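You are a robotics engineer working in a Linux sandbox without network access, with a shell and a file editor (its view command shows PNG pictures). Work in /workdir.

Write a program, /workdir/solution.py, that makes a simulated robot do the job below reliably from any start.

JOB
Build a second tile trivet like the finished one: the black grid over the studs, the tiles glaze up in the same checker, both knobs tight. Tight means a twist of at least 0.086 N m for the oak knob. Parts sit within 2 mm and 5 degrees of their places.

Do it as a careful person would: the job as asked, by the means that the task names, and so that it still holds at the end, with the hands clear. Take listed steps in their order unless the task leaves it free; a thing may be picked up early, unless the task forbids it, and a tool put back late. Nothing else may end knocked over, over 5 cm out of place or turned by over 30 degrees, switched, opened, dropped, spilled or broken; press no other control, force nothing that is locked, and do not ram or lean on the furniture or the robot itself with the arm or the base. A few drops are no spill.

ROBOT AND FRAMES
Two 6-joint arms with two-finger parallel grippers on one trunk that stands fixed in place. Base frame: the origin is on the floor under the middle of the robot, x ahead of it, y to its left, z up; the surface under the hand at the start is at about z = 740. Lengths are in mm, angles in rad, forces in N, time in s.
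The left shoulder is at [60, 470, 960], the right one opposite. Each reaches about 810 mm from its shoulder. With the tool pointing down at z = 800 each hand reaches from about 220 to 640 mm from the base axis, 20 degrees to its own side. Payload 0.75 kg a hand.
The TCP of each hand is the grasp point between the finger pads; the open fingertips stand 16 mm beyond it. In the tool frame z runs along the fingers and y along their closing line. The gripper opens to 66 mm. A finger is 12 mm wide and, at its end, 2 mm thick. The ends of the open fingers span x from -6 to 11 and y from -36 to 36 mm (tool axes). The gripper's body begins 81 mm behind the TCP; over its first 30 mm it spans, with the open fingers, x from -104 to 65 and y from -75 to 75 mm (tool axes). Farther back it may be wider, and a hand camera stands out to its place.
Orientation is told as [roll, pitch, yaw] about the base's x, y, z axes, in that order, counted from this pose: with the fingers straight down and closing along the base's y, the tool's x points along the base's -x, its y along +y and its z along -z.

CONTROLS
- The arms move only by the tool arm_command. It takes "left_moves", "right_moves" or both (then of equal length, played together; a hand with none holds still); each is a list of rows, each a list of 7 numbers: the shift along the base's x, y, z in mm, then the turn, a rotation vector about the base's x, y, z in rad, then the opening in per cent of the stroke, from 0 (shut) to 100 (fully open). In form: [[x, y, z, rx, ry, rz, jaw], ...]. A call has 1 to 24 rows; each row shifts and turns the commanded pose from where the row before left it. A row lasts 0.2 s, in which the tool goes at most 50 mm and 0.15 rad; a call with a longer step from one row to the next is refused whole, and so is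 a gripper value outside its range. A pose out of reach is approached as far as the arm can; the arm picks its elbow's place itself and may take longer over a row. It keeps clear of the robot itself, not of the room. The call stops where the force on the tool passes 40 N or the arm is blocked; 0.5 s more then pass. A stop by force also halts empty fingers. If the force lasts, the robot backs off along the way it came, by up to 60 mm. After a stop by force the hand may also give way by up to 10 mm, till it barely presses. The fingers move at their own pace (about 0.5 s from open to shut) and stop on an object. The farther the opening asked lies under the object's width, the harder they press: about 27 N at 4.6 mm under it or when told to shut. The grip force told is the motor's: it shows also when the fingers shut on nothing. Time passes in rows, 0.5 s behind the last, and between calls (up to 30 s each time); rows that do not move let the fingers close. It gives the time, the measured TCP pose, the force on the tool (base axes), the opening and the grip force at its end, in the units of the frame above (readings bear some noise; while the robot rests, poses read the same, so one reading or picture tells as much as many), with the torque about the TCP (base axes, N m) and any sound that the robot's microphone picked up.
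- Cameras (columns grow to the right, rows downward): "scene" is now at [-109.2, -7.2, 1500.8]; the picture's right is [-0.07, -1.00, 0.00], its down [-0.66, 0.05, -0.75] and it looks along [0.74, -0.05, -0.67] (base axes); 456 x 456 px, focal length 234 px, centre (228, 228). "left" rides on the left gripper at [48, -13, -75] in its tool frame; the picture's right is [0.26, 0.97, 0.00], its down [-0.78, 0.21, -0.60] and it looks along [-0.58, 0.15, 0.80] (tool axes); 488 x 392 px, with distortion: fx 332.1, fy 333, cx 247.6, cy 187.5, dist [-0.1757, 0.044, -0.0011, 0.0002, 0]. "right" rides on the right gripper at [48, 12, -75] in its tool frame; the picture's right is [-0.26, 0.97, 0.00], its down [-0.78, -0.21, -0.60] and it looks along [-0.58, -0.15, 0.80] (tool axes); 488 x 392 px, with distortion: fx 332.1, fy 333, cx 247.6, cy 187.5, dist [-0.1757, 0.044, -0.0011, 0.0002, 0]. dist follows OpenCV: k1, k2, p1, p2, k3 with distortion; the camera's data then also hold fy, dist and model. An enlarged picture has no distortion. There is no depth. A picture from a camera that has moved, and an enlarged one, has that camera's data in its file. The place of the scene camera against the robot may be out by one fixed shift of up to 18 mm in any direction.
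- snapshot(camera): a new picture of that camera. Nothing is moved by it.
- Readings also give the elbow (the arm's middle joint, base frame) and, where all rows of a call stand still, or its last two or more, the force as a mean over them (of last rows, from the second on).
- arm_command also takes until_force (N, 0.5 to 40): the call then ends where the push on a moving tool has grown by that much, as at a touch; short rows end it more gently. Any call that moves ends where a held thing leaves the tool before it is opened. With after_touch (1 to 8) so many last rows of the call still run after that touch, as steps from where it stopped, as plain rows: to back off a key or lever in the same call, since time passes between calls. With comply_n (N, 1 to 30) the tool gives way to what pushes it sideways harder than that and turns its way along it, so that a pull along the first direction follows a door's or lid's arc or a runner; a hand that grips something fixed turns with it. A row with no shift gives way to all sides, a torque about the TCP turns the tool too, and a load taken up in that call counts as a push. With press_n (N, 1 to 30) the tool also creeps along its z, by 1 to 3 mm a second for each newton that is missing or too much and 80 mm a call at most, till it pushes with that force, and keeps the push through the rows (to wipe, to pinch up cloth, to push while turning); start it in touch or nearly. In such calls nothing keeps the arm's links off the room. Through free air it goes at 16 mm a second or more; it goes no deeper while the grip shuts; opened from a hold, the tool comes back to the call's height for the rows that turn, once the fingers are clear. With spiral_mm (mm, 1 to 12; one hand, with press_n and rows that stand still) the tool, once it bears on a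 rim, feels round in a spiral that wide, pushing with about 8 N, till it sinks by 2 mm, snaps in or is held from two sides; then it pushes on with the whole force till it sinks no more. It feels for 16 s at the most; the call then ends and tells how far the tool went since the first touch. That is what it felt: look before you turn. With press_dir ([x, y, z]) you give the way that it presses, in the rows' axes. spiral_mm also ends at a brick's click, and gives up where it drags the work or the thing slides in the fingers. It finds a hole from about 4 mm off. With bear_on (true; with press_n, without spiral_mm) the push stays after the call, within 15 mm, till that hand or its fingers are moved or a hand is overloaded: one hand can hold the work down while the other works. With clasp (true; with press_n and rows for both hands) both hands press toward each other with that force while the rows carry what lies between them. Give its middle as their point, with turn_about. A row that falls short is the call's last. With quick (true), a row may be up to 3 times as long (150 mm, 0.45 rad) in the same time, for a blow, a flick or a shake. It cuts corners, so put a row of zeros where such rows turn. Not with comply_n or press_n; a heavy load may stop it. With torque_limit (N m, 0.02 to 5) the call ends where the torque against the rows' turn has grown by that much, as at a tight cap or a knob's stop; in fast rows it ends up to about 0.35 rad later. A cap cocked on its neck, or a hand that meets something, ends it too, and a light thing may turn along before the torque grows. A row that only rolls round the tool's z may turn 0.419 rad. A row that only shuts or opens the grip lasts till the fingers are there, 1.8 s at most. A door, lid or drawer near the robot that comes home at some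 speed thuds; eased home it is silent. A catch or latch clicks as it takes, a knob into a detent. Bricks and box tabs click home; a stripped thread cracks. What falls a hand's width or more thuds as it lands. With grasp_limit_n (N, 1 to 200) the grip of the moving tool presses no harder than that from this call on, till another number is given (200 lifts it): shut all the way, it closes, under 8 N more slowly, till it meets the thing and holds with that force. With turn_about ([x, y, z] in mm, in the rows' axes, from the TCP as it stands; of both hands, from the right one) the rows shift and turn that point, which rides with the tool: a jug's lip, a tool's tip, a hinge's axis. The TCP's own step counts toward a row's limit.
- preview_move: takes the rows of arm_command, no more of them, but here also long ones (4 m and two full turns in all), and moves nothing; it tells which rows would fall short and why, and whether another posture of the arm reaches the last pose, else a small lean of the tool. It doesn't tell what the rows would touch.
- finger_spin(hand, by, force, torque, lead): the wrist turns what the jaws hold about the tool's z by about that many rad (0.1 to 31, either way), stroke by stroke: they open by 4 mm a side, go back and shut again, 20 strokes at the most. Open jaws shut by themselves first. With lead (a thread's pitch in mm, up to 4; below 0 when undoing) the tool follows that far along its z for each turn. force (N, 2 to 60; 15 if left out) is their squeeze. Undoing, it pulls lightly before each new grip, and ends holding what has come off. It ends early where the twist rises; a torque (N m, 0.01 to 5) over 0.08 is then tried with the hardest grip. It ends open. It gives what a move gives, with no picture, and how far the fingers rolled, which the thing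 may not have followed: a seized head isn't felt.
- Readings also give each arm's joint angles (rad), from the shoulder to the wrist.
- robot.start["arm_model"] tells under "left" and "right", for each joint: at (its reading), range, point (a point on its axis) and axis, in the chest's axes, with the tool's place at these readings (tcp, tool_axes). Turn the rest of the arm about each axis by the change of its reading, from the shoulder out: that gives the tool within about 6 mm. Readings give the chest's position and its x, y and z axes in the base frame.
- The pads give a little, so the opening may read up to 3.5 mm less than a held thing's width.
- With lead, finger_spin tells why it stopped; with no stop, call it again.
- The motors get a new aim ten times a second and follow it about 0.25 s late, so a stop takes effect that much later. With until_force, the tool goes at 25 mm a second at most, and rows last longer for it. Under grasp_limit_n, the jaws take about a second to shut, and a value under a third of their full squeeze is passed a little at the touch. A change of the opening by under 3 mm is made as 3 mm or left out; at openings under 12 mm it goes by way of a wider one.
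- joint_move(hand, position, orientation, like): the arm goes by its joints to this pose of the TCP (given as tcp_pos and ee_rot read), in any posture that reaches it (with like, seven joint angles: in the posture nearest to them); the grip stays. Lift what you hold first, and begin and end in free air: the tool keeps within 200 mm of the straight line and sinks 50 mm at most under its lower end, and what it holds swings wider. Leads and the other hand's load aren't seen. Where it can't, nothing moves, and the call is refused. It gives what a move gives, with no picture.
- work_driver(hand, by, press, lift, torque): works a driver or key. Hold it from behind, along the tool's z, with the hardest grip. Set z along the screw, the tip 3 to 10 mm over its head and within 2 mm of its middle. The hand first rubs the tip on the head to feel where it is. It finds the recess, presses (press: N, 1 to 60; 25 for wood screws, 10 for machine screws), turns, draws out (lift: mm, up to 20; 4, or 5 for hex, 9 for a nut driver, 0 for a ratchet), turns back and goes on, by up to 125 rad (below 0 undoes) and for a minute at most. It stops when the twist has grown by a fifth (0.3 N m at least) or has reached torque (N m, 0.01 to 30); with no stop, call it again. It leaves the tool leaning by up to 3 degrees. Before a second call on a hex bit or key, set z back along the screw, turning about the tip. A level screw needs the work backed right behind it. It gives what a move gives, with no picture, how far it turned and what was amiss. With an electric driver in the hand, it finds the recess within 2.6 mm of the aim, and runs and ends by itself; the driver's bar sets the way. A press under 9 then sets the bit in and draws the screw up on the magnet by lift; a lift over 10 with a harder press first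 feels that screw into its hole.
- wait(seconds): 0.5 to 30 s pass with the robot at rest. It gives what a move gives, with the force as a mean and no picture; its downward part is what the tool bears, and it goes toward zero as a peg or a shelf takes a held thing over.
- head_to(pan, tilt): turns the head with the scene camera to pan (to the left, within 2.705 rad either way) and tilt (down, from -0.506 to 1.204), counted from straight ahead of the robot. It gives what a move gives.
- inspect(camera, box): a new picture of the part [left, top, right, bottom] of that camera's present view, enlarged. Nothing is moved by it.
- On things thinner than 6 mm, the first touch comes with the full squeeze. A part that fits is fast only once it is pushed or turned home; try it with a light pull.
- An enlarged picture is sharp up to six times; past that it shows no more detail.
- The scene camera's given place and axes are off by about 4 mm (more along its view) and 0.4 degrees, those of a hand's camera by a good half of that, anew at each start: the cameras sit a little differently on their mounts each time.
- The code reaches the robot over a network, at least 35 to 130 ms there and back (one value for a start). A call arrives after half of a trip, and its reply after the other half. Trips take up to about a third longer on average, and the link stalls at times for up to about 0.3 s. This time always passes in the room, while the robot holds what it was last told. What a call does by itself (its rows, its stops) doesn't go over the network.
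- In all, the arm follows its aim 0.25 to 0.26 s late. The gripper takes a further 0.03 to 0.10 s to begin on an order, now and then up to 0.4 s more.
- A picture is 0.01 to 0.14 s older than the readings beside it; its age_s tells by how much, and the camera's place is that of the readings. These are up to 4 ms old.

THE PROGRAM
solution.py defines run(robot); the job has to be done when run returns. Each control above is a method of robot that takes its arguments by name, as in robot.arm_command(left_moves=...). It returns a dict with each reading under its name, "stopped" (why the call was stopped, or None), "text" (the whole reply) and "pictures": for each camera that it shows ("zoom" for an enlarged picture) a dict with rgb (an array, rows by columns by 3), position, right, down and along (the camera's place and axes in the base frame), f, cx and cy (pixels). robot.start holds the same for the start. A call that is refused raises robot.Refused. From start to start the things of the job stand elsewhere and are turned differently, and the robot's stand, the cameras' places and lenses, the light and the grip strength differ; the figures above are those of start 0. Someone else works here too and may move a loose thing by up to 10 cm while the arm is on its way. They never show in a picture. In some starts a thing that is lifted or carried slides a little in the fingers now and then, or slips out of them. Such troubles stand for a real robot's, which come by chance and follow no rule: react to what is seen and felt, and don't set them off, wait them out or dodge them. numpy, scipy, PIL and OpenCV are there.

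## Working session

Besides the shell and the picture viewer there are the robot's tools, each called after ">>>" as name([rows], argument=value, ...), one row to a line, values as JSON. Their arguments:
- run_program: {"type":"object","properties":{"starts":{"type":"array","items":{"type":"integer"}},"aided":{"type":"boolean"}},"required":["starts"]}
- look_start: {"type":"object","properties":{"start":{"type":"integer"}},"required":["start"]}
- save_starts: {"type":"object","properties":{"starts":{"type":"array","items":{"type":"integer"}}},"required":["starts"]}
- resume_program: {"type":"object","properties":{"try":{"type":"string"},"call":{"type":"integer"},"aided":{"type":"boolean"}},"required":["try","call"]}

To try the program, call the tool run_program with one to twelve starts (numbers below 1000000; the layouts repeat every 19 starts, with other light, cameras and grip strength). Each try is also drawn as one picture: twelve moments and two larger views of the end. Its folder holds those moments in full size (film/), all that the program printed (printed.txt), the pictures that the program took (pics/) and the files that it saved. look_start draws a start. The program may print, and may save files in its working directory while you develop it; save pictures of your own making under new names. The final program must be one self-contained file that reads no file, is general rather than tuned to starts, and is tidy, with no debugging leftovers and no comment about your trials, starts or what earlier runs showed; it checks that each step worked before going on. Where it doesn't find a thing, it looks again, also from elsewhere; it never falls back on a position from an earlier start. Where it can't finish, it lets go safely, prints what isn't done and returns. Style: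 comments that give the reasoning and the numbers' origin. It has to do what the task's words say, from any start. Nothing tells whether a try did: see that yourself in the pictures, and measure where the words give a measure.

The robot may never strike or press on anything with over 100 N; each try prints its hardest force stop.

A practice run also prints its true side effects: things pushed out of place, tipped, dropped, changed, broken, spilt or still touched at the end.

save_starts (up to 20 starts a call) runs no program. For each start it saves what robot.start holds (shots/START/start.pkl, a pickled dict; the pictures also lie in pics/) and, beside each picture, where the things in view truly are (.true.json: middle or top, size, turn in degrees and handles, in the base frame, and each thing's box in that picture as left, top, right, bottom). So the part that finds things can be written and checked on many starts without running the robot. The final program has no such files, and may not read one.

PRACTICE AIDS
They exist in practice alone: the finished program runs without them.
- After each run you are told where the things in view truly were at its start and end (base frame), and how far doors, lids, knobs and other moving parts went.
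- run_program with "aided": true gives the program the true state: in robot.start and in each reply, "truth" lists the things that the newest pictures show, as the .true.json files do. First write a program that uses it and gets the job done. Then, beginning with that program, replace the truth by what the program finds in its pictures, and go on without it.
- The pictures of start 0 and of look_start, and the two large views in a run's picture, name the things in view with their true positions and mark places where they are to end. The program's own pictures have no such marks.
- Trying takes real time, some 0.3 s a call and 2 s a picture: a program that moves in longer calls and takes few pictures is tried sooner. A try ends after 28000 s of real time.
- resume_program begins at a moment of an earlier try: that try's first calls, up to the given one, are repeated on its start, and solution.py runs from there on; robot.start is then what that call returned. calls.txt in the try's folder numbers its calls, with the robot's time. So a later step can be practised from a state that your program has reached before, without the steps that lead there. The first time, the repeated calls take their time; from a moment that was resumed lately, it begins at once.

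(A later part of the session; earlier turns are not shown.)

```bash
cd /workdir; cat dev/h_job.py | tail -n +431
```

```text
    # ---- the plinth

    def plan_drag(self):
        """Where the plinth has to go for the arms to reach all of it from above, and by which way."""
        room = self.survey.room(self.survey.bare, self.plinth.pose, self.loose)
        rim = np.vstack([PLINTH_SHAPE.samples[::3, :3], *PLINTH_SHAPE.corners])
        here = np.r_[self.plinth.position[:2], yaw_of(self.plinth.pose)]
        spots = PLAN[::3, ::3][norm(PLAN[::3, ::3] - here[:2]) < 260]

        def squeeze(x, y, yaw):
            """How much is missing of 10 mm of room all round."""
            return max(0.0, 10 - look_up(room, apply(flat_pose(x, y, TABLE, yaw), rim)).min())

        # Crosswise, each stud is near one arm, and the body can come close to the table's edge.
        _, goal = cheapest(spots, lambda spot: max(norm(spot - arm.pivots[1, :2]) for arm in self.arms)
                           + 30 * squeeze(*spot, QUARTER))
        turn = wrap(QUARTER - here[2], np.pi)
        if norm(goal - here[:2]) < 20 and abs(turn) < 0.15:
            return None
        options = []
        for yaw in here[2] + np.array([turn, turn - np.copysign(np.pi, turn)]):
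            # It turns on the way to some spot that has room for that, and goes straight from there.
            ways = (np.vstack([np.linspace(here, (*spot, yaw), 9), np.linspace((*spot, yaw), (*goal, yaw), 5)[1:]])
                    for spot in spots[::7] if norm(spot - here[:2]) + norm(spot - goal) < norm(goal - here[:2]) + 60)
            toll, way = cheapest(ways, lambda way: np.mean([squeeze(*step) for step in way]) / 2
                                 + norm(np.diff(way[:, :2], axis=0)).sum() / 500)
            poses = [flat_pose(x, y, TABLE, angle) for x, y, angle in way]
            for arm in self.arms:
                for hold in TAB_HOLDS:
                    tools = [T @ hold for T in poses[::2]]
                    cost = toll + 0.3 * abs(yaw - here[2]) + max(effort(arm, T, OPEN) for T in tools)
                    if cost < np.inf and abs(np.diff([arm.posture(T) for T in tools], axis=0)).max() < 2:
                        options.append(Plan(cost, arm, self.plinth, hold, poses))
        return cheapest(options, lambda plan: plan.cost)[1]

    def drag(self, plan):
        """Draw the plinth over the table by one of its tabs."""
        arm, plinth = plan.arm, self.plinth
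        self.use(arm)
        arm.jaw = OPEN
        arm.travel(raised(plinth.pose @ plan.hold, 70), CRUISE)
        self.see_plate(arm, arm.look(), plinth)
        self.grab(arm, plinth, plan.hold)
        self.held = self.held._replace(goal=None)
        arm.push([self.tool_for(raised(T, 2)) for T in plan.goal[1:]], 10)
        arm.settle(self.tool_for(plan.goal[-1]), 3.0, 100, 2)
        self.release(OPEN)

    # ---- the grid

    def lay_grid(self):
        grid, plinth = self.grid, self.plinth
        plan = plan_carry(self.arms, [Sighting(GRID_SHAPE, grid.pose, 1)], GRID_HOLDS,
                          raised(plinth.pose, PLINTH_TOP), self.loose)
        if plan is None:
            raise Trouble('no arm reaches both the grid and the plinth')
        arm, hold, seat = plan.arm, inv(grid.pose) @ plan.part.pose @ plan.hold, inv(plinth.pose) @ plan.goal
        seat = seat @ inv(plan.part.pose) @ grid.pose
        self.use(arm)
        arm.jaw = opening_for(GRID_SHAPE)
        arm.travel(raised(grid.pose @ hold, 90), CRUISE)
        self.see_plate(arm, arm.look(), grid)
        arm.move(raised(grid.pose @ hold, 25), 15)
        self.see_plate(arm, arm.look(), grid)
        self.grab(arm, grid, hold)
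        arm.move(raised(arm.pose, 30), 8)
        T = self.tool_for(raised(plinth.pose @ seat, STUD + 18))
        arm.travel(T, T[2, 3])
        self.see_from_head(arm)
        self.held = self.held._replace(goal=None)
        if any(self.thread_grid(seat) for _ in range(3)):
            self.swing_grid(seat)
        self.release(14)

    def see_from_head(self, arm):
        """The held grid hides the plinth from the hand; the head sees both in one picture."""
        self.see_held(arm.look())
        view = self.head.look(self.plinth_corners(), 1400)
        into = inv(self.head.camera.pose) @ arm.pose
        view.cover(apply(into, [(x, y, z) for x in (-104, 70) for y in (-75, 75) for z in (-60, -240)]), 4)
        view.cover(apply(into, [(x, y, z) for x in (-25, 25) for y in (-30, 30) for z in (0, -60)]), 4)
        self.plinth.loosen(lying(0.5, 0.003, 0, 0))
        self.grid.see(view, self.head.camera)
        self.see_plate(self.head, view, self.plinth)

    def thread_grid(self, seat):
        """One attempt to lower the held grid over the studs; tells whether at least one of them went in."""
        arm = self.held.arm

        def over(height):
            return self.tool_for(raised(self.plinth.pose @ seat, height))

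        arm.move(over(STUD + 5), 6)
        self.see_from_head(arm)
        arm.settle(over(STUD + 3), 0.9, STUD_X)
        arm.push([over(STUD - 6)], 2)
        if arm.position[2] > over(STUD - 3.5)[2, 3]:
            arm.send([np.zeros(6)] * 2, press_n=5, spiral_mm=4, press_dir=[0, 0, -1])
        self.touched()
        return arm.position[2] < over(STUD - 2.5)[2, 3]

    def swing_grid(self, seat):
        """Let go of the grid, and nudge it to either side with the open fingers in its pockets.

        The holes have half a mm of play, so often just one has its stud. The grid then swings round that
        stud, which takes the other hole over the other stud, and drops by its own weight.
        """
        arm, T = self.held.arm, self.plinth.pose @ seat
        arm.grip(WIDTHS[GRID_SHAPE] + 8)
        middle = self.tool_for(raised(T, 7))
        fingers = apply(inv(T) @ middle, np.vstack([finger_section(arm.jaw, 1, back) for back in (0, 8)]))[:, 1]
        shifts = (POCKET / 2 + 5 - fingers.max(), -POCKET / 2 - 5 - fingers.min(), 0)
        arm.push([middle] + [nudged(middle, np.r_[T[:3, 1] * shift, 0, 0, 0]) for shift in shifts], 2)

    # ---- the tiles and the knobs

    def plan_fetch(self, parts, holds, goal):
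        """Where no arm reaches both a part and its goal, the other arm hands it on by setting it down on a tile."""
        shape, obstacles = parts[0].shape, self.obstacles()
        plan = plan_carry(self.arms, parts, holds, goal, obstacles)
        if plan is not None and plan.cost < 3.5:
            return plan
        tops = [raised(self.seat(pocket), TILE_TOP) for pocket in self.filled]
        relays = [(plan_carry([giver], parts, KNOB_HOLDS if shape is KNOB_SHAPE else holds, top, obstacles),
                   plan_carry([taker], [Sighting(shape, top, 1)], holds, goal, []))
                  for top in tops for giver, taker in (self.arms, self.arms[::-1])]
        cost, relay = cheapest(relays, lambda pair: pair[0].cost + pair[1].cost if all(pair) else np.inf)
        return relay[0] if cost < (plan.cost if plan else np.inf) else plan

    def fetch(self, parts, holds, plate, place):
        """Take one of these parts so that it can go to a place on the plate; gives that place, turned to suit."""
        def plan_for(parts):
            plan = self.plan_fetch(parts, holds, plate.pose @ place)
            if plan is None:
                raise Trouble('a part is out of reach')
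            return plan

        for _ in range(3):
            plan = plan_for([self.approach(plan_for(parts))])
            goal = inv(plate.pose) @ plan.goal
            self.take(plan)
            if holds is TILE_HOLDS:
                self.mend_grip()
            plan.arm.move(raised(plan.arm.pose, 30), 10)
            if norm(goal[:3, 3] - place[:3, 3]) < 6:
                return goal
            self.carry(plate, goal, 35)
            self.set_down(plate.pose @ goal)
            parts = [Sighting(self.piece.shape, self.piece.pose, 1)]
            self.loose += parts
        raise Trouble('a part could not be handed on')

    def fill_pockets(self):
        """Clear away the topmost tile that has fallen astray; if there is none, set tile after tile."""
        tiles = self.gather([TILE_SHAPES['cream'], TILE_SHAPES['green']], len(POCKETS - self.filled))
        # On its board, a tile's middle is 16 mm over the table.
        strays = [tile for tile in tiles if not upright(tile) or middle_of(tile)[2] > TABLE + 25
                  or plate_gap(self.plinth.pose, middle_of(tile)) < 15]
        if strays:
            return self.set_aside(max(strays, key=lambda tile: middle_of(tile)[2]))
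        while self.filled != POCKETS:
            self.set_tile(*self.next_tile())

    def next_tile(self):
        """Which pocket to fill next, and the tiles to choose from."""
        for pocket in sorted(self.bare, key=lambda pocket: norm(self.seat(pocket)[:3, 3] - self.arms[0].pivots[1])):
            parts = [part for part in self.loose if part.shape is TILE_SHAPES[self.pattern[pocket]]]
            if parts and self.plan_fetch(parts, TILE_HOLDS, self.seat(pocket)):
                return pocket, parts
        raise Trouble('no tile for a free pocket is in view and in reach')

    def slide_in(self, seat):
        """One attempt to set the held tile into a pocket (its seat in the grid's frame); tells whether it sank.

        The pocket has about 1 mm of play, less than the hand's own scatter. So the tile is dipped in by one
        corner, 5 mm short of the pocket's corner each way, till its side corners bear on the grid. Under that
        light push it slides on till both walls stop it; then it is square, and is levelled and pressed home.
        """
        arm = self.held.arm

        def stage(*place):
            return self.tool_for(dipped(arm, self.grid.pose @ seat, *place))

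        arm.move(raised(arm.pose, max(0.0, stage(0, GRID_TOP + 8)[2, 3] - arm.position[2])), 5)
        arm.move(stage(-5, GRID_TOP + 10), 12)
        self.look_over()
        if self.grip_error() < -2.2:
            raise Trouble('the fingertips are too low on a tile')
        arm.settle(stage(-5, GRID_TOP + 3.5), 1.3)
        way = arm.way_through([stage(-5, GRID_TOP - 4), stage(2, GRID_TOP - 5), stage(0, -3, 0)], 2)
        self.held = self.held._replace(goal=None)
        arm.follow(way)
        self.touched()
        self.look_over()
        return (inv(self.grid.pose @ seat) @ self.piece.pose)[2, 3] < GRID_TOP - 2

    def set_tile(self, pocket, parts):
        seat = self.fetch(parts, TILE_HOLDS, self.grid, pocket_pose(np.eye(4), pocket))
        arm = self.held.arm
        self.carry(self.grid, seat, 40)
        any(self.slide_in(seat) for _ in range(3))
        self.release(back=70)
        self.bare.remove(pocket)
        self.set_filled(self.filled | {pocket})
        view = arm.look()
        self.see_plate(arm, view, self.grid)
        if not self.check_tile(view, arm.camera, pocket)[0]:
            self.set_filled(self.filled - {pocket})
            raise Trouble('a tile does not lie flat in its pocket')

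    def thread_knob(self, seat, shift):
        """One attempt to push the held knob onto its stud; tells whether it sank by the 6 mm of plain bore."""
        arm = self.held.arm

        def over(height):
            return self.tool_for(self.plinth.pose @ seat @ pose(shift + UP * height))

        arm.move(over(STUD_END + 6), 12)
        self.look_over()
        arm.settle(over(STUD_END + 3), 0.6, 0)
        arm.push([over(0)], 2)
        self.touched()
        self.look_over()
        return (inv(self.plinth.pose @ seat) @ self.piece.pose)[2, 3] < STUD_END - 3

    def regrip(self, T):
        """Open, roll back, and shut on the knob at T again. A few mm off, the fingers find its middle by themselves."""
        arm = self.held.arm
        arm.grip(opening_for(KNOB_SHAPE) - 3)
        arm.roll(-1.6 - arm.wrist)
        goal = T @ SPINNING_HOLD
        goal = pose(goal[:3, 3], rot(UP * (yaw_of(arm.pose) - yaw_of(goal))) @ goal[:3, :3])
        miss = twist_between(arm.pose, goal)
        if norm(miss[:3]) > 3.5 or norm(miss[3:]) > 0.07:
            arm.settle(goal, 1.5, 0, 2)
            arm.relax()
        arm.grip(0)
        if abs(arm.width - WIDTHS[KNOB_SHAPE]) > 5:
            raise Trouble('a knob has come off its stud')

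    def is_tight(self):
        """Turn the held knob on in small steps, and tell whether it has taken the twist asked for."""
        arm, twists = self.held.arm, []
        for _ in range(8):      # against a seated knob, each such step adds up to 0.2 N m
            arm.roll(0.04)
            twists.append(arm.twist())
            if abs(arm.width - WIDTHS[KNOB_SHAPE]) > 4:
                return False
            if twists[-1] > TIGHT:
                return True
        return np.mean(twists[1:]) > SLIPPING

    def tighten(self, x):
        """Screw the held knob down, stroke by stroke, till it is tight."""
        arm, turned = self.held.arm, 0.0
        self.held = self.held._replace(goal=None)
        height = (inv(self.stud(x)) @ self.piece.pose)[2, 3].clip(0, STUD_END - 6)
        arm.relax()
        askew = twist_between(self.piece.local, inv(SPINNING_HOLD))
        if norm(askew[:2]) > 3 or norm(askew[3:5]) > 0.07:       # it has slid in the fingers
            self.regrip(raised(self.stud(x), height))
        for _ in range(24):      # the thread has a pitch of 1 mm and takes about 35 rad, or 11 strokes
            start = arm.wrist
            if (arm.roll(min(3.3, 2.8 - start), torque_limit=0.12) or arm.twist() > 0.13) and self.is_tight():
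                return
            turned += arm.wrist - start
            self.regrip(raised(self.stud(x), max(0.0, height - turned / (2 * np.pi))))
        raise Trouble('a knob does not get tight')

    def put_on(self, knobs, x):
        """Fetch one of the knobs and push it onto the stud at x."""
        seat = self.fetch(knobs, [SPINNING_HOLD], self.plinth, inv(self.plinth.pose) @ self.stud(x))
        view = self.carry(self.plinth, seat, 45)
        # The grid has play on the studs, so the stud itself has to be seen.
        self.pin.put(self.stud(x), np.full(6, 1e-3), self.plinth)
        self.pin.see(view, self.held.arm.camera, [self.piece])
        if not any(self.thread_knob(seat, 1.5 * shift) for shift in [0 * UP] + SIDES):
            raise Trouble('a knob does not go onto its stud')

    def screw_knob(self):
        """Finish a knob that is on its stud already, or else screw on the next; one that has fallen is stood up first."""
        studs = [x for x in STUDS if x not in self.tight]
        knobs = self.gather([KNOB_SHAPE], len(studs))
        standing = [knob for knob in knobs if tilt_of(knob.pose) < 0.2]
        begun = [(x, knob) for x in studs for knob in standing if norm(knob.pose[:2, 3] - self.stud(x)[:2, 3]) < 7]
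        fallen = [knob for knob in knobs if tilt_of(knob.pose) >= 0.2]
        if begun:
            x, knob = begun[0]
            plan = plan_carry(self.arms, [knob], [SPINNING_HOLD], knob.pose, [])
            if plan is None:
                raise Trouble('a stud is out of reach')
            self.take(plan)
        elif fallen:
            return self.set_aside(fallen[0])
        elif standing:
            x = studs[0]
            self.put_on(standing, x)
        else:
            raise Trouble('a knob is not to be seen')
        arm = self.held.arm
        self.tighten(x)
        self.touched()
        self.release(14, back=50)
        view = arm.look()
        self.see_plate(arm, view, self.grid)
        seen = try_pose(view, arm.camera.pose, KNOB_SHAPE, self.stud(x), lying(1.5, 0.01, 3, 0.01), self.around(self.stud(x)))
        if seen.support < 0.55 or (inv(self.stud(x)) @ seen.pose)[2, 3] > 3:
            raise Trouble('a knob is not down on the grid')
        self.tight.add(x)

    # ---- all of it

    def undone(self):
        """What is left to do, in words."""
        tiles, knobs = len(POCKETS - self.filled), len(STUDS) - len(self.tight)
        return ', '.join(words for words, left in (('the grid is not over the studs', not self.grid_on),
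                                                   (f'{tiles} of the tiles not set', tiles),
                                                   (f'{knobs} of the knobs not tight', knobs)) if left)

    def work(self):
        """Look over the table and do the next stage of the job. Tells whether all was found done."""
        self.take_stock()
        if self.filled and not self.grid_on:
            raise Trouble('the grid does not lie flat round the tiles')
        if not self.grid_on:
            plan = self.plan_drag() if self.drags < 3 else None
            if plan:
                self.drags += 1
                self.drag(plan)
            else:
                self.lay_grid()
        elif self.filled != POCKETS:
            self.fill_pockets()
        elif len(self.tight) < len(STUDS):
            self.screw_knob()
        else:
            return True
        return False

    def let_go(self):
        """After a step that failed: put back what is still held, unless it has met the trivet, and open the hands."""
        try:
            if self.held:
                arm, body, home = self.held.arm, self.held.part, self.held.goal
                arm.relax()
                if home is None or abs(arm.width - WIDTHS[body.shape]) > 4:
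                    self.release()
                else:
                    arm.travel(self.tool_for(raised(home, 30)), self.tool_for(raised(body.pose, TABLE + 60 - body.position[2]))[2, 3])
                    self.set_down(home)
        except Exception as trouble:
            print('Letting go where the hand is:', trouble)
        if self.held:
            self.held.part.put(self.held.part.pose, np.ones(6))
            self.held = None
        for arm in self.arms:
            if arm.jaw == 0:
                arm.grip(min(OPEN, arm.width + 10))


def run(robot):
    job, history = Job(robot), []
    # A part that falls takes up to four rounds to stand up again. After 24 without any gain it gives up.
    while history.count(job.undone()) < 24:
        try:
            if job.work():
                return
        except Exception as trouble:      # whatever it was, the hands are freed and the table is looked over anew
            print('Starting over from a new look:', trouble)
            job.let_go()
        history.append(job.undone())
    for arm in job.arms:
        arm.park()
    print('Not done:', job.undone() or 'the last check of the trivet')
```

```bash
cd /workdir; cat dev/a_geom.py dev/b_shapes.py; cat t35.py
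```

```text
from collections import namedtuple
from functools import lru_cache

import cv2
import numpy as np
from scipy.spatial import ConvexHull
from scipy.spatial.transform import Rotation

# ---------------------------------------------------------------- geometry
# Poses are 4x4 matrices in mm; a twist is [shift, rotation vector].

AHEAD, LEFT, UP = np.eye(3)
QUARTER = np.pi / 2
FINGERS_DOWN = np.diag([-1.0, 1.0, -1.0])   # the tool's axes at roll = pitch = yaw = 0


def rot(vector):
    return Rotation.from_rotvec(vector).as_matrix()


def rotvec(matrix):
    return Rotation.from_matrix(matrix).as_rotvec()


def pose(position=(0, 0, 0), axes=None):
    T = np.eye(4)
    T[:3, 3] = position
    if axes is not None:
        T[:3, :3] = axes
    return T


def flat_pose(x, y, z, yaw):
    return pose((x, y, z), rot(UP * yaw))


def inv(T):
    return pose(-T[:3, :3].T @ T[:3, 3], T[:3, :3].T)


def apply(T, points):
    return np.asarray(points, float) @ T[:3, :3].T + T[:3, 3]


def nudged(T, twist):
    """T shifted, and turned about its own origin, by a twist in the outer axes."""
    return pose(T[:3, 3] + twist[:3], rot(twist[3:]) @ T[:3, :3])


def raised(T, height):
    return pose(T[:3, 3] + UP * height, T[:3, :3])


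def twist_between(A, B):
    """The twist that nudges A into B."""
    return np.r_[B[:3, 3] - A[:3, 3], rotvec(B[:3, :3] @ A[:3, :3].T)]


def spun(angle):
    return pose(axes=rot(UP * angle))


def bearing(v):
    return np.arctan2(v[1], v[0])


def yaw_of(T):
    return bearing(T[:3, 0])


def tilt_of(T):
    return np.arccos(np.clip(T[2, 2], -1, 1))


def wrap(angle, period=2 * np.pi):
    return (angle + period / 2) % period - period / 2


def norm(v):
    return np.linalg.norm(v, axis=-1)


def unit(v):
    return v / np.maximum(norm(v), 1e-9)[..., None]


def dot(a, b):
    return (a * b).sum(-1)


def skew(v):
    return np.cross(np.eye(3), v)


def square_up(axes):
    """The rotation nearest to axes that were told with few decimals."""
    u, _, vt = np.linalg.svd(axes)
    return u @ vt


# ---------------------------------------------------------------- the parts
# Sizes in mm, measured in enlarged pictures. A part's frame lies in the middle of its
# underside, with z up and x along its length.

TABLE = 740.0            # height of the table top; the filter bends the robot's errors round it
BOARD = 9.0              # thickness of the two boards on which the parts are laid out
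RAILS, RAIL_X = 21.0, 80.0     # the two rails on the grid's board: their top over the table, and half their distance
BODY, LENGTH, TAB = 171.5, 251.0, 47.8     # plinth and grid: square body, length and width over the tabs
PLINTH_TOP = 20.0
STUD_X, STUD = 107.0, 17.0                # the studs' distance from the middle, and their length
GRID_TOP, PITCH, POCKET = 5.7, 56.1, 41.3
STUD_END = STUD - GRID_TOP
TILE, TILE_TOP = 39.8, 13.7
HEAD_RADIUS, STEM_RADIUS, STEM_TOP, KNOB_TOP = 14.8, 8.8, 16.2, 32.3
FINGERTIP = np.array([3.6, 0.0, 16.0])     # middle between the fingers' ends, in the tool's frame
POCKETS = frozenset((i, j) for i in (-1, 0, 1) for j in (-1, 0, 1))


class Shape:
    """A rigid shape: samples along its rounded edges, and convex solids that fill it.

    tint weighs the logarithms of red, green and blue so that the shape scores higher than
    what lies round it; None where no such weighing exists.
    """

    def __init__(self, tint, narrowest, glazed=False):
        self.tint, self.narrowest, self.glazed = tint, narrowest, glazed
        self.samples = np.zeros((0, 11))     # core point, both faces' normals, radius, solid
        self.solids, self.corners = [], []

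    def add_solid(self, corners):
        self.corners.append(np.array(corners, float))
        self.solids.append(np.unique(ConvexHull(corners).equations.round(6), axis=0))

    def add_block(self, x0, x1, half_width, height):
        self.add_solid([(x, y, z) for x in (x0, x1) for y in (-half_width, half_width)
                        for z in (0, height)])

    def add_edge(self, start, end, face, other_face, radius, count):
        """An edge of the latest solid, told by where its two faces would meet unrounded."""
        share = (np.arange(count)[:, None] + 0.5) / count
        points = (1 - share) * start + share * end - radius * (np.asarray(face) + other_face)
        rest = np.r_[face, other_face, radius, len(self.solids) - 1]
        self.samples = np.vstack([self.samples, np.c_[points, np.tile(rest, (count, 1))]])

    def add_wall(self, middle, normal, width, height, radius, step):
        """The upper and lower edge of an upright wall."""
        along = np.cross(UP, normal) * width / 2
        for z, face in ((0, -UP), (height, UP)):
            self.add_edge(middle - along + UP * z, middle + along + UP * z, face, normal, radius,
                          max(2, round(width / step)))

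    def outline(self, eye):
        """Edge samples that face the eye: point, tangent, way out, whether it is a silhouette, solid."""
        core, face, other = np.split(self.samples[:, :9], 3, axis=1)
        ray, tangent = unit(eye - core), unit(np.cross(face, other))
        slant = np.c_[dot(face, ray), dot(other, ray)]
        facing = slant > 0
        rim = facing[:, 0] != facing[:, 1]
        out = unit(np.cross(tangent, ray))
        out *= np.sign(dot(out, face + other))[:, None]
        points = core + self.samples[:, 9:10] * np.where(rim[:, None], out, unit(face + other))
        keep = rim | (facing.all(1) & self.glazed)
        rim &= (slant.max(1) > 0.3) | (not self.glazed)     # at a grazing angle, glaze mirrors what is beside it
        return points[keep], tangent[keep], out[keep], rim[keep], self.samples[keep, 10]

    def gap(self, points):
        """About how far the nearest of these points lies outside the shape."""
        return min((points @ planes[:, :3].T + planes[:, 3]).max(1).min() for planes in self.solids)

    def hides(self, points, eye, own=None):
        """Which points' rays to the eye pass through the shape (but for each point's own solid)."""
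        hidden = np.zeros(len(points), bool)
        for index, planes in enumerate(self.solids):
            # The top is lowered a little, so that what rests on it stays in view.
            depth = points @ planes[:, :3].T + planes[:, 3] + 0.7 * planes[:, 2] - 0.2
            slope = (eye - points) @ planes[:, :3].T + 1e-12
            enter = np.where(slope < 0, -depth / slope, 0).max(1)
            leave = np.where(slope > 0, -depth / slope, 1).min(1)
            hidden |= (np.maximum(enter, 0) < leave) & (own != index)
        return hidden


SIDES = [AHEAD, LEFT, -AHEAD, -LEFT]
ORANGE, GREEN, BLACK, BRIGHT = (0.0, 1.0, -1.0), (-1.0, 1.0, 0.0), (-0.4, -0.2, 0.0), (0.0, 0.2, 0.4)
OAK = (0.35, 1.0, -1.0)      # orange and bright, since a knob is also seen against the black grid


def plate_shape(tint, narrowest, height, radius, pockets=()):
    """The plinth or the grid. The walls are told without their rounded corners."""
    shape = Shape(tint, narrowest)
    shape.add_block(-BODY / 2, BODY / 2, BODY / 2, height)
    for s in (-1, 1):
        shape.add_wall(s * LEFT * BODY / 2, s * LEFT, BODY - 16, height, radius, 6)
        for t in (-1, 1):
            shape.add_wall(np.array([s * BODY / 2, t * (BODY + TAB - 4) / 4, 0]), s * AHEAD,
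                           (BODY - TAB) / 2 - 12, height, radius, 6)
    for i, j in pockets:
        for side in SIDES:
            shape.add_wall(np.array([i, j, 0]) * PITCH - side * POCKET / 2, side, POCKET - 6,
                           height, radius, 4)
    for s in (-1, 1):
        shape.add_block(s * BODY / 2, s * LENGTH / 2, TAB / 2, height)
        shape.add_wall(s * AHEAD * LENGTH / 2, s * AHEAD, TAB - 24, height, radius, 4)
        for t in (-1, 1):
            shape.add_wall(np.array([s * (BODY + LENGTH - 16) / 4, t * TAB / 2, 0]), t * LEFT,
                           (LENGTH - BODY) / 2 - 16, height, radius, 5)
    return shape


@lru_cache(None)
def grid_shape(empty):
    """The grid with these pockets empty. Beside a tile, a pocket's wall is black on black and is left out."""
    return plate_shape(BLACK, PITCH - POCKET, GRID_TOP, 0.3, sorted(empty))


def tile_shape(tint):
    shape = Shape(tint, TILE, glazed=True)
    shape.add_block(-TILE / 2, TILE / 2, TILE / 2, TILE_TOP)
    for side, neighbour in zip(SIDES, SIDES[1:] + SIDES[:1]):
        shape.add_wall(side * TILE / 2, side, TILE - 6, TILE_TOP, 0.5, 3)
        corner = (side + neighbour) * TILE / 2
        shape.add_edge(corner + 2 * UP, corner + (TILE_TOP - 2) * UP, side, neighbour, 0.6, 4)
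    return shape


def turned_shape(tint, cylinders):
    """Upright cylinders, each told by its radius, its ends' heights and its rims (height, face, rounding)."""
    shape = Shape(tint, 2 * cylinders[0][0])
    round_about = [rot(UP * a) @ AHEAD for a in np.arange(32) * np.pi / 16]
    for radius, low, high, rims in cylinders:
        shape.add_solid([way * radius + UP * z for way in round_about[::2] for z in (low, high)])
        for z, face, rounding in rims:
            for way in round_about:
                shape.add_edge(way * radius + UP * z, way * radius + UP * z, face, way, rounding, 1)
        # A cylinder's flank is four edges, each rounded with the whole radius.
        for side, neighbour in zip(SIDES, SIDES[1:] + SIDES[:1]):
            corner = (side + neighbour) * radius
            shape.add_edge(corner + UP * (low + 2), corner + UP * (high - 3), side, neighbour, radius, 4)
    return shape


def finger_section(opening, side, back):
    """Corners of a finger's cross-section, so far back from its tip, in the tool's frame."""
    far, near = -1.35 - 0.353 * back, 8.5 + 0.202 * back
    inner, outer = opening / 2 + 0.095 * back, opening / 2 + 2.15 + 0.426 * back
    return np.array([(x, side * y, FINGERTIP[2] - back)
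                     for x, y in ((far, inner), (near, inner), (near, outer), (far, outer))])


def fingers_shape(opening):
    """The last 24 mm of both fingers, where their edges are straight."""
    shape = Shape(BLACK, 10.0)
    for side in (-1, 1):
        tip, root = finger_section(opening, side, 0), finger_section(opening, side, 24)
        shape.add_solid(np.vstack([tip, root]))
        faces = [-side * unit(np.cross(root[k] - tip[k], tip[k - 1] - tip[k])) for k in range(4)]
        for k in range(4):
            shape.add_edge(0.9 * tip[k] + 0.1 * root[k], root[k], faces[k], faces[k - 3], 0.0, 12)
        shape.add_edge(tip[0] + AHEAD, tip[1] - AHEAD, faces[1], UP, 0.0, 8)
    return shape


PLINTH_SHAPE = plate_shape(ORANGE, TAB, PLINTH_TOP, 1.5)
GRID_SHAPE = grid_shape(POCKETS)
TILE_SHAPES = {'green': tile_shape(GREEN), 'cream': tile_shape(None)}
KNOB_SHAPE = turned_shape(OAK, [(STEM_RADIUS, 0, STEM_TOP, [(0, -UP, 0.5)]),
                                (HEAD_RADIUS, STEM_TOP, KNOB_TOP, [(STEM_TOP, -UP, 1.5), (KNOB_TOP, UP, 5.5)])])
STUD_SHAPE = turned_shape(BRIGHT, [(3.0, 0, STUD_END, [(STUD_END, UP, 0.7)])])     # as much as shows over the grid


from rp import *
rows=pickle.load(open('knobviews.pkl','rb')); n=0
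class C: pass
for d in rows:
    v=view_of(d); o=[Sighting(SH[n],T,1) for n,T in d['others']]
    cam=C(); cam.pose=d['eye']; p=Colours(v,cam,np.array([[400.,0]]))
    r=best_stance(v,d['eye'],KNOB_SHAPE,KNOB_STANCES[:1],d['middles'],o,7)
    z=domed(r,p).support==0
    if z or d['true'][1]>150:
        q=best_stance(v,d['eye'],KNOB_SHAPE,KNOB_STANCES,d['middles'],o,7,lambda s:domed(s,p))
        print(d['run'][5:],d['n'],d['true'],z,f'{q.support:.2f} t{np.degrees(tilt_of(q.pose)):.0f}')
class Rb: start=pickle.load(open('shots/0/start.pkl','rb'))
B=Belief(); arms=[Arm(Rb,B,s) for s in('left','right')]
from t23 import surveys
f,d,sv=next(iter(surveys()))
rack=[flat_pose(*t['centre'],np.radians(t['yaw'])) for t in d['truth'] if t['name']=='grid board'][0]
g=sv.ground(d['plinth'],rack,[])
P=flat_pose(350.8,75.4,740,np.radians(90.8)); obs=[Sighting(PLINTH_SHAPE,P,1),Sighting(GRID_SHAPE,raised(P,20),1)]
for mid,az,tl in(((390,-46,754),90,97),((390,-46,754),-90,71),((415,-26,754),180,98),((415,-26,754),0,71),((450,-300,754),30,71)):
    T=resting(KNOB_SHAPE,np.array(mid[:2],float),740,rot(UP*np.radians(az))@rot(LEFT*np.radians(tl)))
    t=time.time(); p=plan_turn(arms,Sighting(KNOB_SHAPE,T,1),g,obs)
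    tool=p.part.pose@p.hold
    print(mid,az,tl,p.arm.side,round(p.cost,1),'ends' if abs(p.hold[2,1])>.9 else 'side','tips',apply(tool,FINGERTIP).round(1),'z',tool[:3,2],'y',tool[:3,1],'goal tilt',np.degrees(tilt_of(p.goal)).round(),(p.goal@p.hold)[:3,2],f'{time.time()-t:.0f}s')
```

```bash
cd /workdir; cat dev/c_view.py dev/d_belief.py
```

```text
# ---------------------------------------------------------------- pictures

OUT_OF_VIEW = -1.0      # the support of a fit where too little of the shape shows to tell


class View:
    """One picture with its lens."""

    def __init__(self, picture):
        axes = np.array([picture['right'], picture['down'], picture['along']]).T
        self.told = pose(picture['position'], square_up(axes))
        self.focal = np.array([picture['f'], picture.get('fy', picture['f'])])
        self.centre = np.array([picture['cx'], picture['cy']]) - 0.5   # OpenCV counts from pixel middles
        self.lens = picture.get('dist')
        self.colour = cv2.GaussianBlur(picture['rgb'].astype(np.float32), (0, 0), 0.7)
        self.log = np.log(self.colour + 10)     # the 10 keeps the grain of black things small
        self.free = np.zeros(self.colour.shape[:2], np.uint8)
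        self.free[3:-3, 3:-3] = 1

    def pixels(self, points):
        depth = np.maximum(points[..., 2], 1.0)
        x, y = points[..., 0] / depth, points[..., 1] / depth
        if self.lens is not None:
            k1, k2, p1, p2, k3 = self.lens
            r = x * x + y * y
            gain = 1 + r * (k1 + r * (k2 + r * k3))
            x, y = (x * gain + 2 * p1 * x * y + p2 * (r + 2 * x * x),
                    y * gain + 2 * p2 * x * y + p1 * (r + 2 * y * y))
        return np.clip(np.stack([x, y], -1) * self.focal + self.centre, -9000, 9000)

    def cover(self, points, margin):
        """Leave out what a convex thing with these corners covers."""
        hull = cv2.convexHull(self.pixels(points).round().astype(np.int32))
        cv2.fillConvexPoly(self.free, hull, 0)
        cv2.polylines(self.free, [hull], True, 0, 2 * margin)


def sample(image, pixels, method=cv2.INTER_LINEAR):
    """The image at a table of pixels."""
    return cv2.remap(image, pixels.astype(np.float32), None, method, borderMode=cv2.BORDER_REPLICATE)


def difference(step):
    """The size of a step in colour. Hue counts more than brightness, which shadows change too."""
    grey = step.mean(-1, keepdims=True)
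    return norm(grey + 2.5 * (step - grey))


class Outline:
    """What a camera should see of a shape that stands at the pose T in the camera's frame."""

    def __init__(self, view, shape, T, others):
        eye = inv(T)[:3, 3]
        points, tangent, out, rim, own = shape.outline(eye)
        shown = ~shape.hides(points, eye, own)
        for other, place in others:
            into = inv(place) @ T
            shown &= ~other.hides(apply(into, points), apply(into, eye))
        self.lever, tangent, out = (v[shown] @ T[:3, :3].T for v in (points, tangent, out))
        self.rim = rim[shown]
        points = self.lever + T[:3, 3]
        self.pixels = view.pixels(points)
        lens = np.stack([view.pixels(points + 0.01 * way) - self.pixels for way in np.eye(3)], -1) / 0.01
        self.tangent = unit(np.einsum('nij,nj->ni', lens, tangent))
        self.normal = self.tangent @ [[0, 1], [-1, 0]]
        self.normal *= np.sign(np.einsum('ni,nij,nj->n', self.normal, lens, out))[:, None]
        pull = np.einsum('ni,nij->nj', self.normal, lens)
        self.slope = np.c_[pull, np.cross(self.lever, pull)]   # pixels outward per unit of twist


def contrast(view, shape, pixels, normal, rim, reach):
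    """For each trial (a row of pixels), how well its edges part the shape from its surroundings."""
    low = np.clip(pixels.min((0, 1)) - 3 * reach, 0, np.array(view.free.shape[::-1]) - 1).astype(int)
    high = np.maximum(pixels.max((0, 1)) + 3 * reach, low + 1).astype(int)
    image = view.log[low[1]:high[1], low[0]:high[0]]
    image = cv2.GaussianBlur(image if shape.tint is None else image @ np.float32(shape.tint), (0, 0), reach / 3)
    step = sample(image, pixels - low - reach * normal) - sample(image, pixels - low + reach * normal)
    score = np.tanh(difference(step) / 0.2) if shape.tint is None else np.tanh(step / 0.4) * rim
    return (score * sample(view.free, pixels, cv2.INTER_NEAREST)).mean(1)


def search(view, shape, T, spread, others):
    """A rough pose: try many poses within the spread, keep the best, narrow down, and repeat."""
    random = np.random.default_rng(0)
    root = np.linalg.cholesky(spread)
    mean, width = np.zeros(6), 1.3 * np.eye(6)
    for _ in range(12):
        centre = nudged(T, root @ mean)
        seen = Outline(view, shape, centre, others)
        if len(seen.pixels) < 8:
            break
        doubt = np.median(norm(seen.slope @ root @ width))
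        if doubt < 1.0:
            break
        trials = mean + random.standard_normal((500, 6)) @ width.T
        twists = (trials - mean) @ root.T
        few = slice(None, None, 1 + len(seen.pixels) // 160)
        points = seen.lever[few] @ rot(-twists[:, 3:]) + (centre[:3, 3] + twists[:, :3])[:, None]
        reach = np.clip(0.7 * doubt, 2.0, max(2.0, 0.3 * shape.narrowest * view.focal[0] / T[2, 3]))
        score = contrast(view, shape, view.pixels(points), seen.normal[few], seen.rim[few], reach)
        best = trials[np.argsort(0.004 * dot(trials, trials) - score)[:30]]
        mean, width = best.mean(0), np.linalg.cholesky(np.cov(best.T) + 0.05 * width @ width.T)
    return nudged(T, root @ mean)


def find_edges(view, shape, seen, reach):
    """Along each sample's normal: how far off the likeliest edge lies, and how much it counts."""
    steps = np.arange(-2 * reach - 1, 2 * reach + 1.1, 0.5)
    line = seen.pixels[:, None] + steps[:, None] * seen.normal[:, None]
    profile = sum(sample(view.colour, line + k * seen.tangent[:, None], cv2.INTER_CUBIC)
                  for k in (-3, -1.5, 0, 1.5, 3)) / 5
    strength = difference(profile[:, 2:] - profile[:, :-2])
    before, here, after = strength[:, :-2], strength[:, 1:-1], strength[:, 2:]
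    # Grain makes steps of about 2 levels a pixel; from 10 on an edge is a plain one.
    worth = (here >= before) * (here > after) * here ** 2 / (here ** 2 + 6.0 ** 2)
    if shape.tint is not None:
        tinted = np.log(np.maximum(profile, 0) + 10) @ shape.tint
        # The tint falls across the shape's outline, but hardly across a shadow's.
        worth *= np.where(seen.rim[:, None], np.clip((tinted[:, :-4] - tinted[:, 4:]) / 0.05, 0.2, 1.0), 1.0)
    rows = np.arange(len(worth))
    k = (worth * np.exp(-0.5 * (steps[2:-2] / reach) ** 2)).argmax(1)
    a, b, c = before[rows, k], here[rows, k], after[rows, k]
    offset = steps[k + 2] + np.clip(0.25 * (a - c) / np.minimum(a - 2 * b + c, -1e-6), -0.25, 0.25)
    free = sample(view.free, seen.pixels[:, None], cv2.INTER_NEAREST)[:, 0] > 0
    return offset, worth[rows, k] * free, free


def match(view, shape, T, spread, others):
    """Fit a shape's edges to a picture, starting from the pose T with the covariance spread.

    Gives the pose, its covariance and its support: the share of the outline in view that lies on edges.
    """
    fitted, prior = search(view, shape, T, spread, others), np.linalg.inv(spread)
    for reach in (3.0, 3.0, 2.0, 1.5, 1.5):
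        seen = Outline(view, shape, fitted, others)
        if len(seen.pixels) < 12:
            return T, spread, OUT_OF_VIEW
        offset, worth, free = find_edges(view, shape, seen, reach)
        if free.sum() < 12:
            return T, spread, OUT_OF_VIEW
        # A crease is a soft change of shade, less sure than a silhouette. Samples on one edge share
        # their errors, so that many of them count as about 30 with half a pixel of noise each.
        weight = np.where(seen.rim, 1.0, 0.25) * free
        trust = worth * weight * min(1.0, 30 / free.sum()) / 0.5 ** 2
        twist, back = np.zeros(6), twist_between(fitted, T)
        for _ in range(4):
            miss = offset - seen.slope @ twist
            weighted = seen.slope.T * (trust / (1 + (miss / (0.4 * reach)) ** 2))
            information = weighted @ seen.slope + prior
            twist = np.linalg.solve(information, weighted @ offset + prior @ back)
        fitted = nudged(fitted, twist)
    near = abs(miss) < max(1.0, 0.5 * view.focal[0] / fitted[2, 3])     # the shapes are true to half a mm
    support = np.average(np.minimum(2 * worth, 1) * near, weights=weight)
    return fitted, np.linalg.inv(information), support


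Sighting = namedtuple('Sighting', 'shape pose support')


def try_pose(view, eye, shape, T, sigmas, others=()):
    """Match a shape near the pose T in the picture of a camera at eye; all in the base frame."""
    into = inv(eye)
    turn = np.kron(np.eye(2), into[:3, :3])
    fitted, _, support = match(view, shape, into @ T, turn @ np.diag(np.square(sigmas)) @ turn.T,
                               [(other.shape, into @ other.pose) for other in others])
    return Sighting(shape, eye @ fitted, support)


def tipped(angle, count, period=2 * np.pi):
    """Axes that are tipped over by an angle, in so many directions."""
    return [rot(UP * period * k / count) @ rot(LEFT * angle) for k in range(count)]


# Ways to stand, the likeliest first: the axes to try, the doubt in their tilt and yaw, and a bonus.
# A knob stands on its stem, rocks on its dome, or lies on the rims of its head and stem.
KNOB_STANCES = [([np.eye(3)], 0.005, 0.01, 0.18), (tipped(np.pi, 1), 0.1, 0.01, 0.03), (tipped(1.3, 8), 0.12, 0.25, 0.0)]
# A tile lies flat or leans from a board to the table; once it has fallen, it may stand on edge or lean steeply.
TILE_STANCES = [(tipped(0, 3, QUARTER), 0.005, 0.2, 0.07), (tipped(0.3, 12), 0.1, 0.2, 0.0),
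                (tipped(QUARTER, 6, np.pi), 0.01, 0.2, 0.03), (tipped(0.7, 12) + tipped(1.15, 12), 0.15, 0.2, -0.04)]


def best_stance(view, eye, shape, stances, middles, others=(), doubt=4.0, judge=lambda seen: seen):
    """Find how a tile or knob stands whose middle lies within about so many mm of one of these points."""
    tries = []
    for group, tilt, yaw, bonus in stances:
        for start in (pose(middle, axes) @ pose(-centre_of(shape)) for middle in middles for axes in group):
            seen = try_pose(view, eye, shape, start, lying(doubt, yaw, doubt, tilt), others)
            if tilt_of(seen.pose) >= 0.6 * tilt_of(start):      # else it is an earlier stance again
                seen = judge(seen)
                tries.append((seen.support + bonus, seen))
        score, best = max(tries, key=lambda entry: entry[0])
        if score > 0.93:
            break
    return best


def stances_of(shape):
    return KNOB_STANCES if shape is KNOB_SHAPE else TILE_STANCES


def centre_of(shape):
    return UP * (KNOB_TOP if shape is KNOB_SHAPE else TILE_TOP) / 2


def middle_of(part):
    return apply(part.pose, centre_of(part.shape))


def facing(part, way):
    """A tile's outline is the same either way up: this is the one with its glaze toward that way."""
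    if part.shape is KNOB_SHAPE or part.pose[:3, 2] @ way > 0:
        return part
    return part._replace(pose=part.pose @ pose(UP * TILE_TOP, rot(LEFT * np.pi)))


def upright(part):
    """Whether a part can go to its place in one grasp: the hand leans by half a radian at the most."""
    return tilt_of(part.pose) < 0.55


# ---------------------------------------------------------------- what is known where

class Belief:
    """A Kalman filter over the errors of all frames: the arms' joints, the cameras and the parts.

    Every picture of a part ties that part to a camera, so that the joints' offsets, which put a
    hand several degrees off its readings, come out along with the places of the parts.
    """

    def __init__(self):
        self.frames, self.cov = [], np.zeros((0, 0))

    def add(self, frame, sigmas):
        """Enter a frame; gives the place of its errors in the filter."""
        self.frames.append(frame)
        self.cov = np.pad(self.cov, (0, len(sigmas)))
        span = slice(len(self.cov) - len(sigmas), len(self.cov))
        self.blur(span, sigmas)
        return span

    def blur(self, span, sigmas, keep=1.0):
        """Add doubt to some errors, after keeping only a share of what they were."""
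        self.cov[span] *= keep
        self.cov[:, span] *= keep
        self.cov[span, span] += np.diag(np.square(sigmas))

    def relation(self, camera, part):
        """The part's pose in the camera's frame, and how the errors twist it."""
        C, T = camera.pose, part.pose
        shift, turn = np.split(part.motion() - camera.motion(), 2)
        back = C[:3, :3].T
        return inv(C) @ T, np.vstack([back @ (shift - skew(T[:3, 3]) @ turn), back @ turn])

    def measure(self, camera, part, fitted, fitted_cov):
        """Take over a fit that was made with this filter's own spread as its prior."""
        _, slope = self.relation(camera, part)
        spread = slope @ self.cov @ slope.T
        gain = self.cov @ slope.T @ np.linalg.inv(spread)
        for _ in range(3):      # a large correction is not quite linear
            errors = gain @ twist_between(inv(camera.pose) @ part.pose, fitted)
            for frame in self.frames:
                frame.correct(errors[frame.span])
        self.cov -= gain @ (spread - fitted_cov) @ gain.T
        self.cov = (self.cov + self.cov.T) / 2


class Body:
    """A camera or a part: a frame that stands in the room or rides on another."""

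    def __init__(self, belief, local, sigmas, parent=None, shape=None):
        self.belief, self.local, self.parent, self.shape = belief, local, parent, shape
        self.span = belief.add(self, sigmas)

    @property
    def pose(self):
        return self.local if self.parent is None else self.parent.pose @ self.local

    @property
    def position(self):
        return self.pose[:3, 3]

    def correct(self, twist):
        self.local = nudged(self.local, twist)

    def motion(self):
        """How each error in the filter shifts (at the base's origin) and turns this frame."""
        if self.parent is None:
            axes, motion = np.eye(3), np.zeros((6, len(self.belief.cov)))
        else:
            axes, motion = self.parent.pose[:3, :3], self.parent.motion()
        motion[:, self.span] = np.block([[axes, skew(self.position) @ axes], [0 * axes, axes]])
        return motion

    def put(self, T, sigmas, parent=None):
        """Start anew from the pose T, riding on parent; the sigmas count in the parent's axes."""
        self.parent, self.local = parent, T if parent is None else inv(parent.pose) @ T
        self.belief.blur(self.span, sigmas, keep=0.0)

    def loosen(self, sigmas):
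        self.belief.blur(self.span, sigmas)

    def fit(self, view, camera, others=()):
        """Match this part in a picture, where the others may hide it; nothing is taken over yet."""
        T, slope = self.belief.relation(camera, self)
        blockers = [(other.shape, inv(camera.pose) @ other.pose) for other in others if other is not self]
        return match(view, self.shape, T, slope @ self.belief.cov @ slope.T, blockers)

    def see(self, view, camera, others=(), needed=0.55, doubts=()):
        """Match this part in a picture and take the fit over, if enough of the outline lies on edges.

        After a poor fit the doubts (frame, sigmas) are added; they stay if it then fits clearly better.
        """
        fit = self.fit(view, camera, others)
        if doubts and OUT_OF_VIEW < fit[2] < 0.85:
            firm = self.belief.cov.copy()
            for frame, sigmas in doubts:
                self.belief.blur(frame.span, sigmas)
            wide = self.fit(view, camera, others)
            if fit[2] < max(needed, wide[2] - 0.1):
                fit = wide
            else:
                self.belief.cov = firm
        fitted, cov, self.support = fit
        if self.support >= needed:
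            self.belief.measure(camera, self, fitted, cov)
        return self.support >= needed


def lying(shift, yaw, height=0.3, tilt=0.002):
    """The sigmas of something that lies on a level surface."""
    return [shift, shift, height, tilt, tilt, yaw]
```

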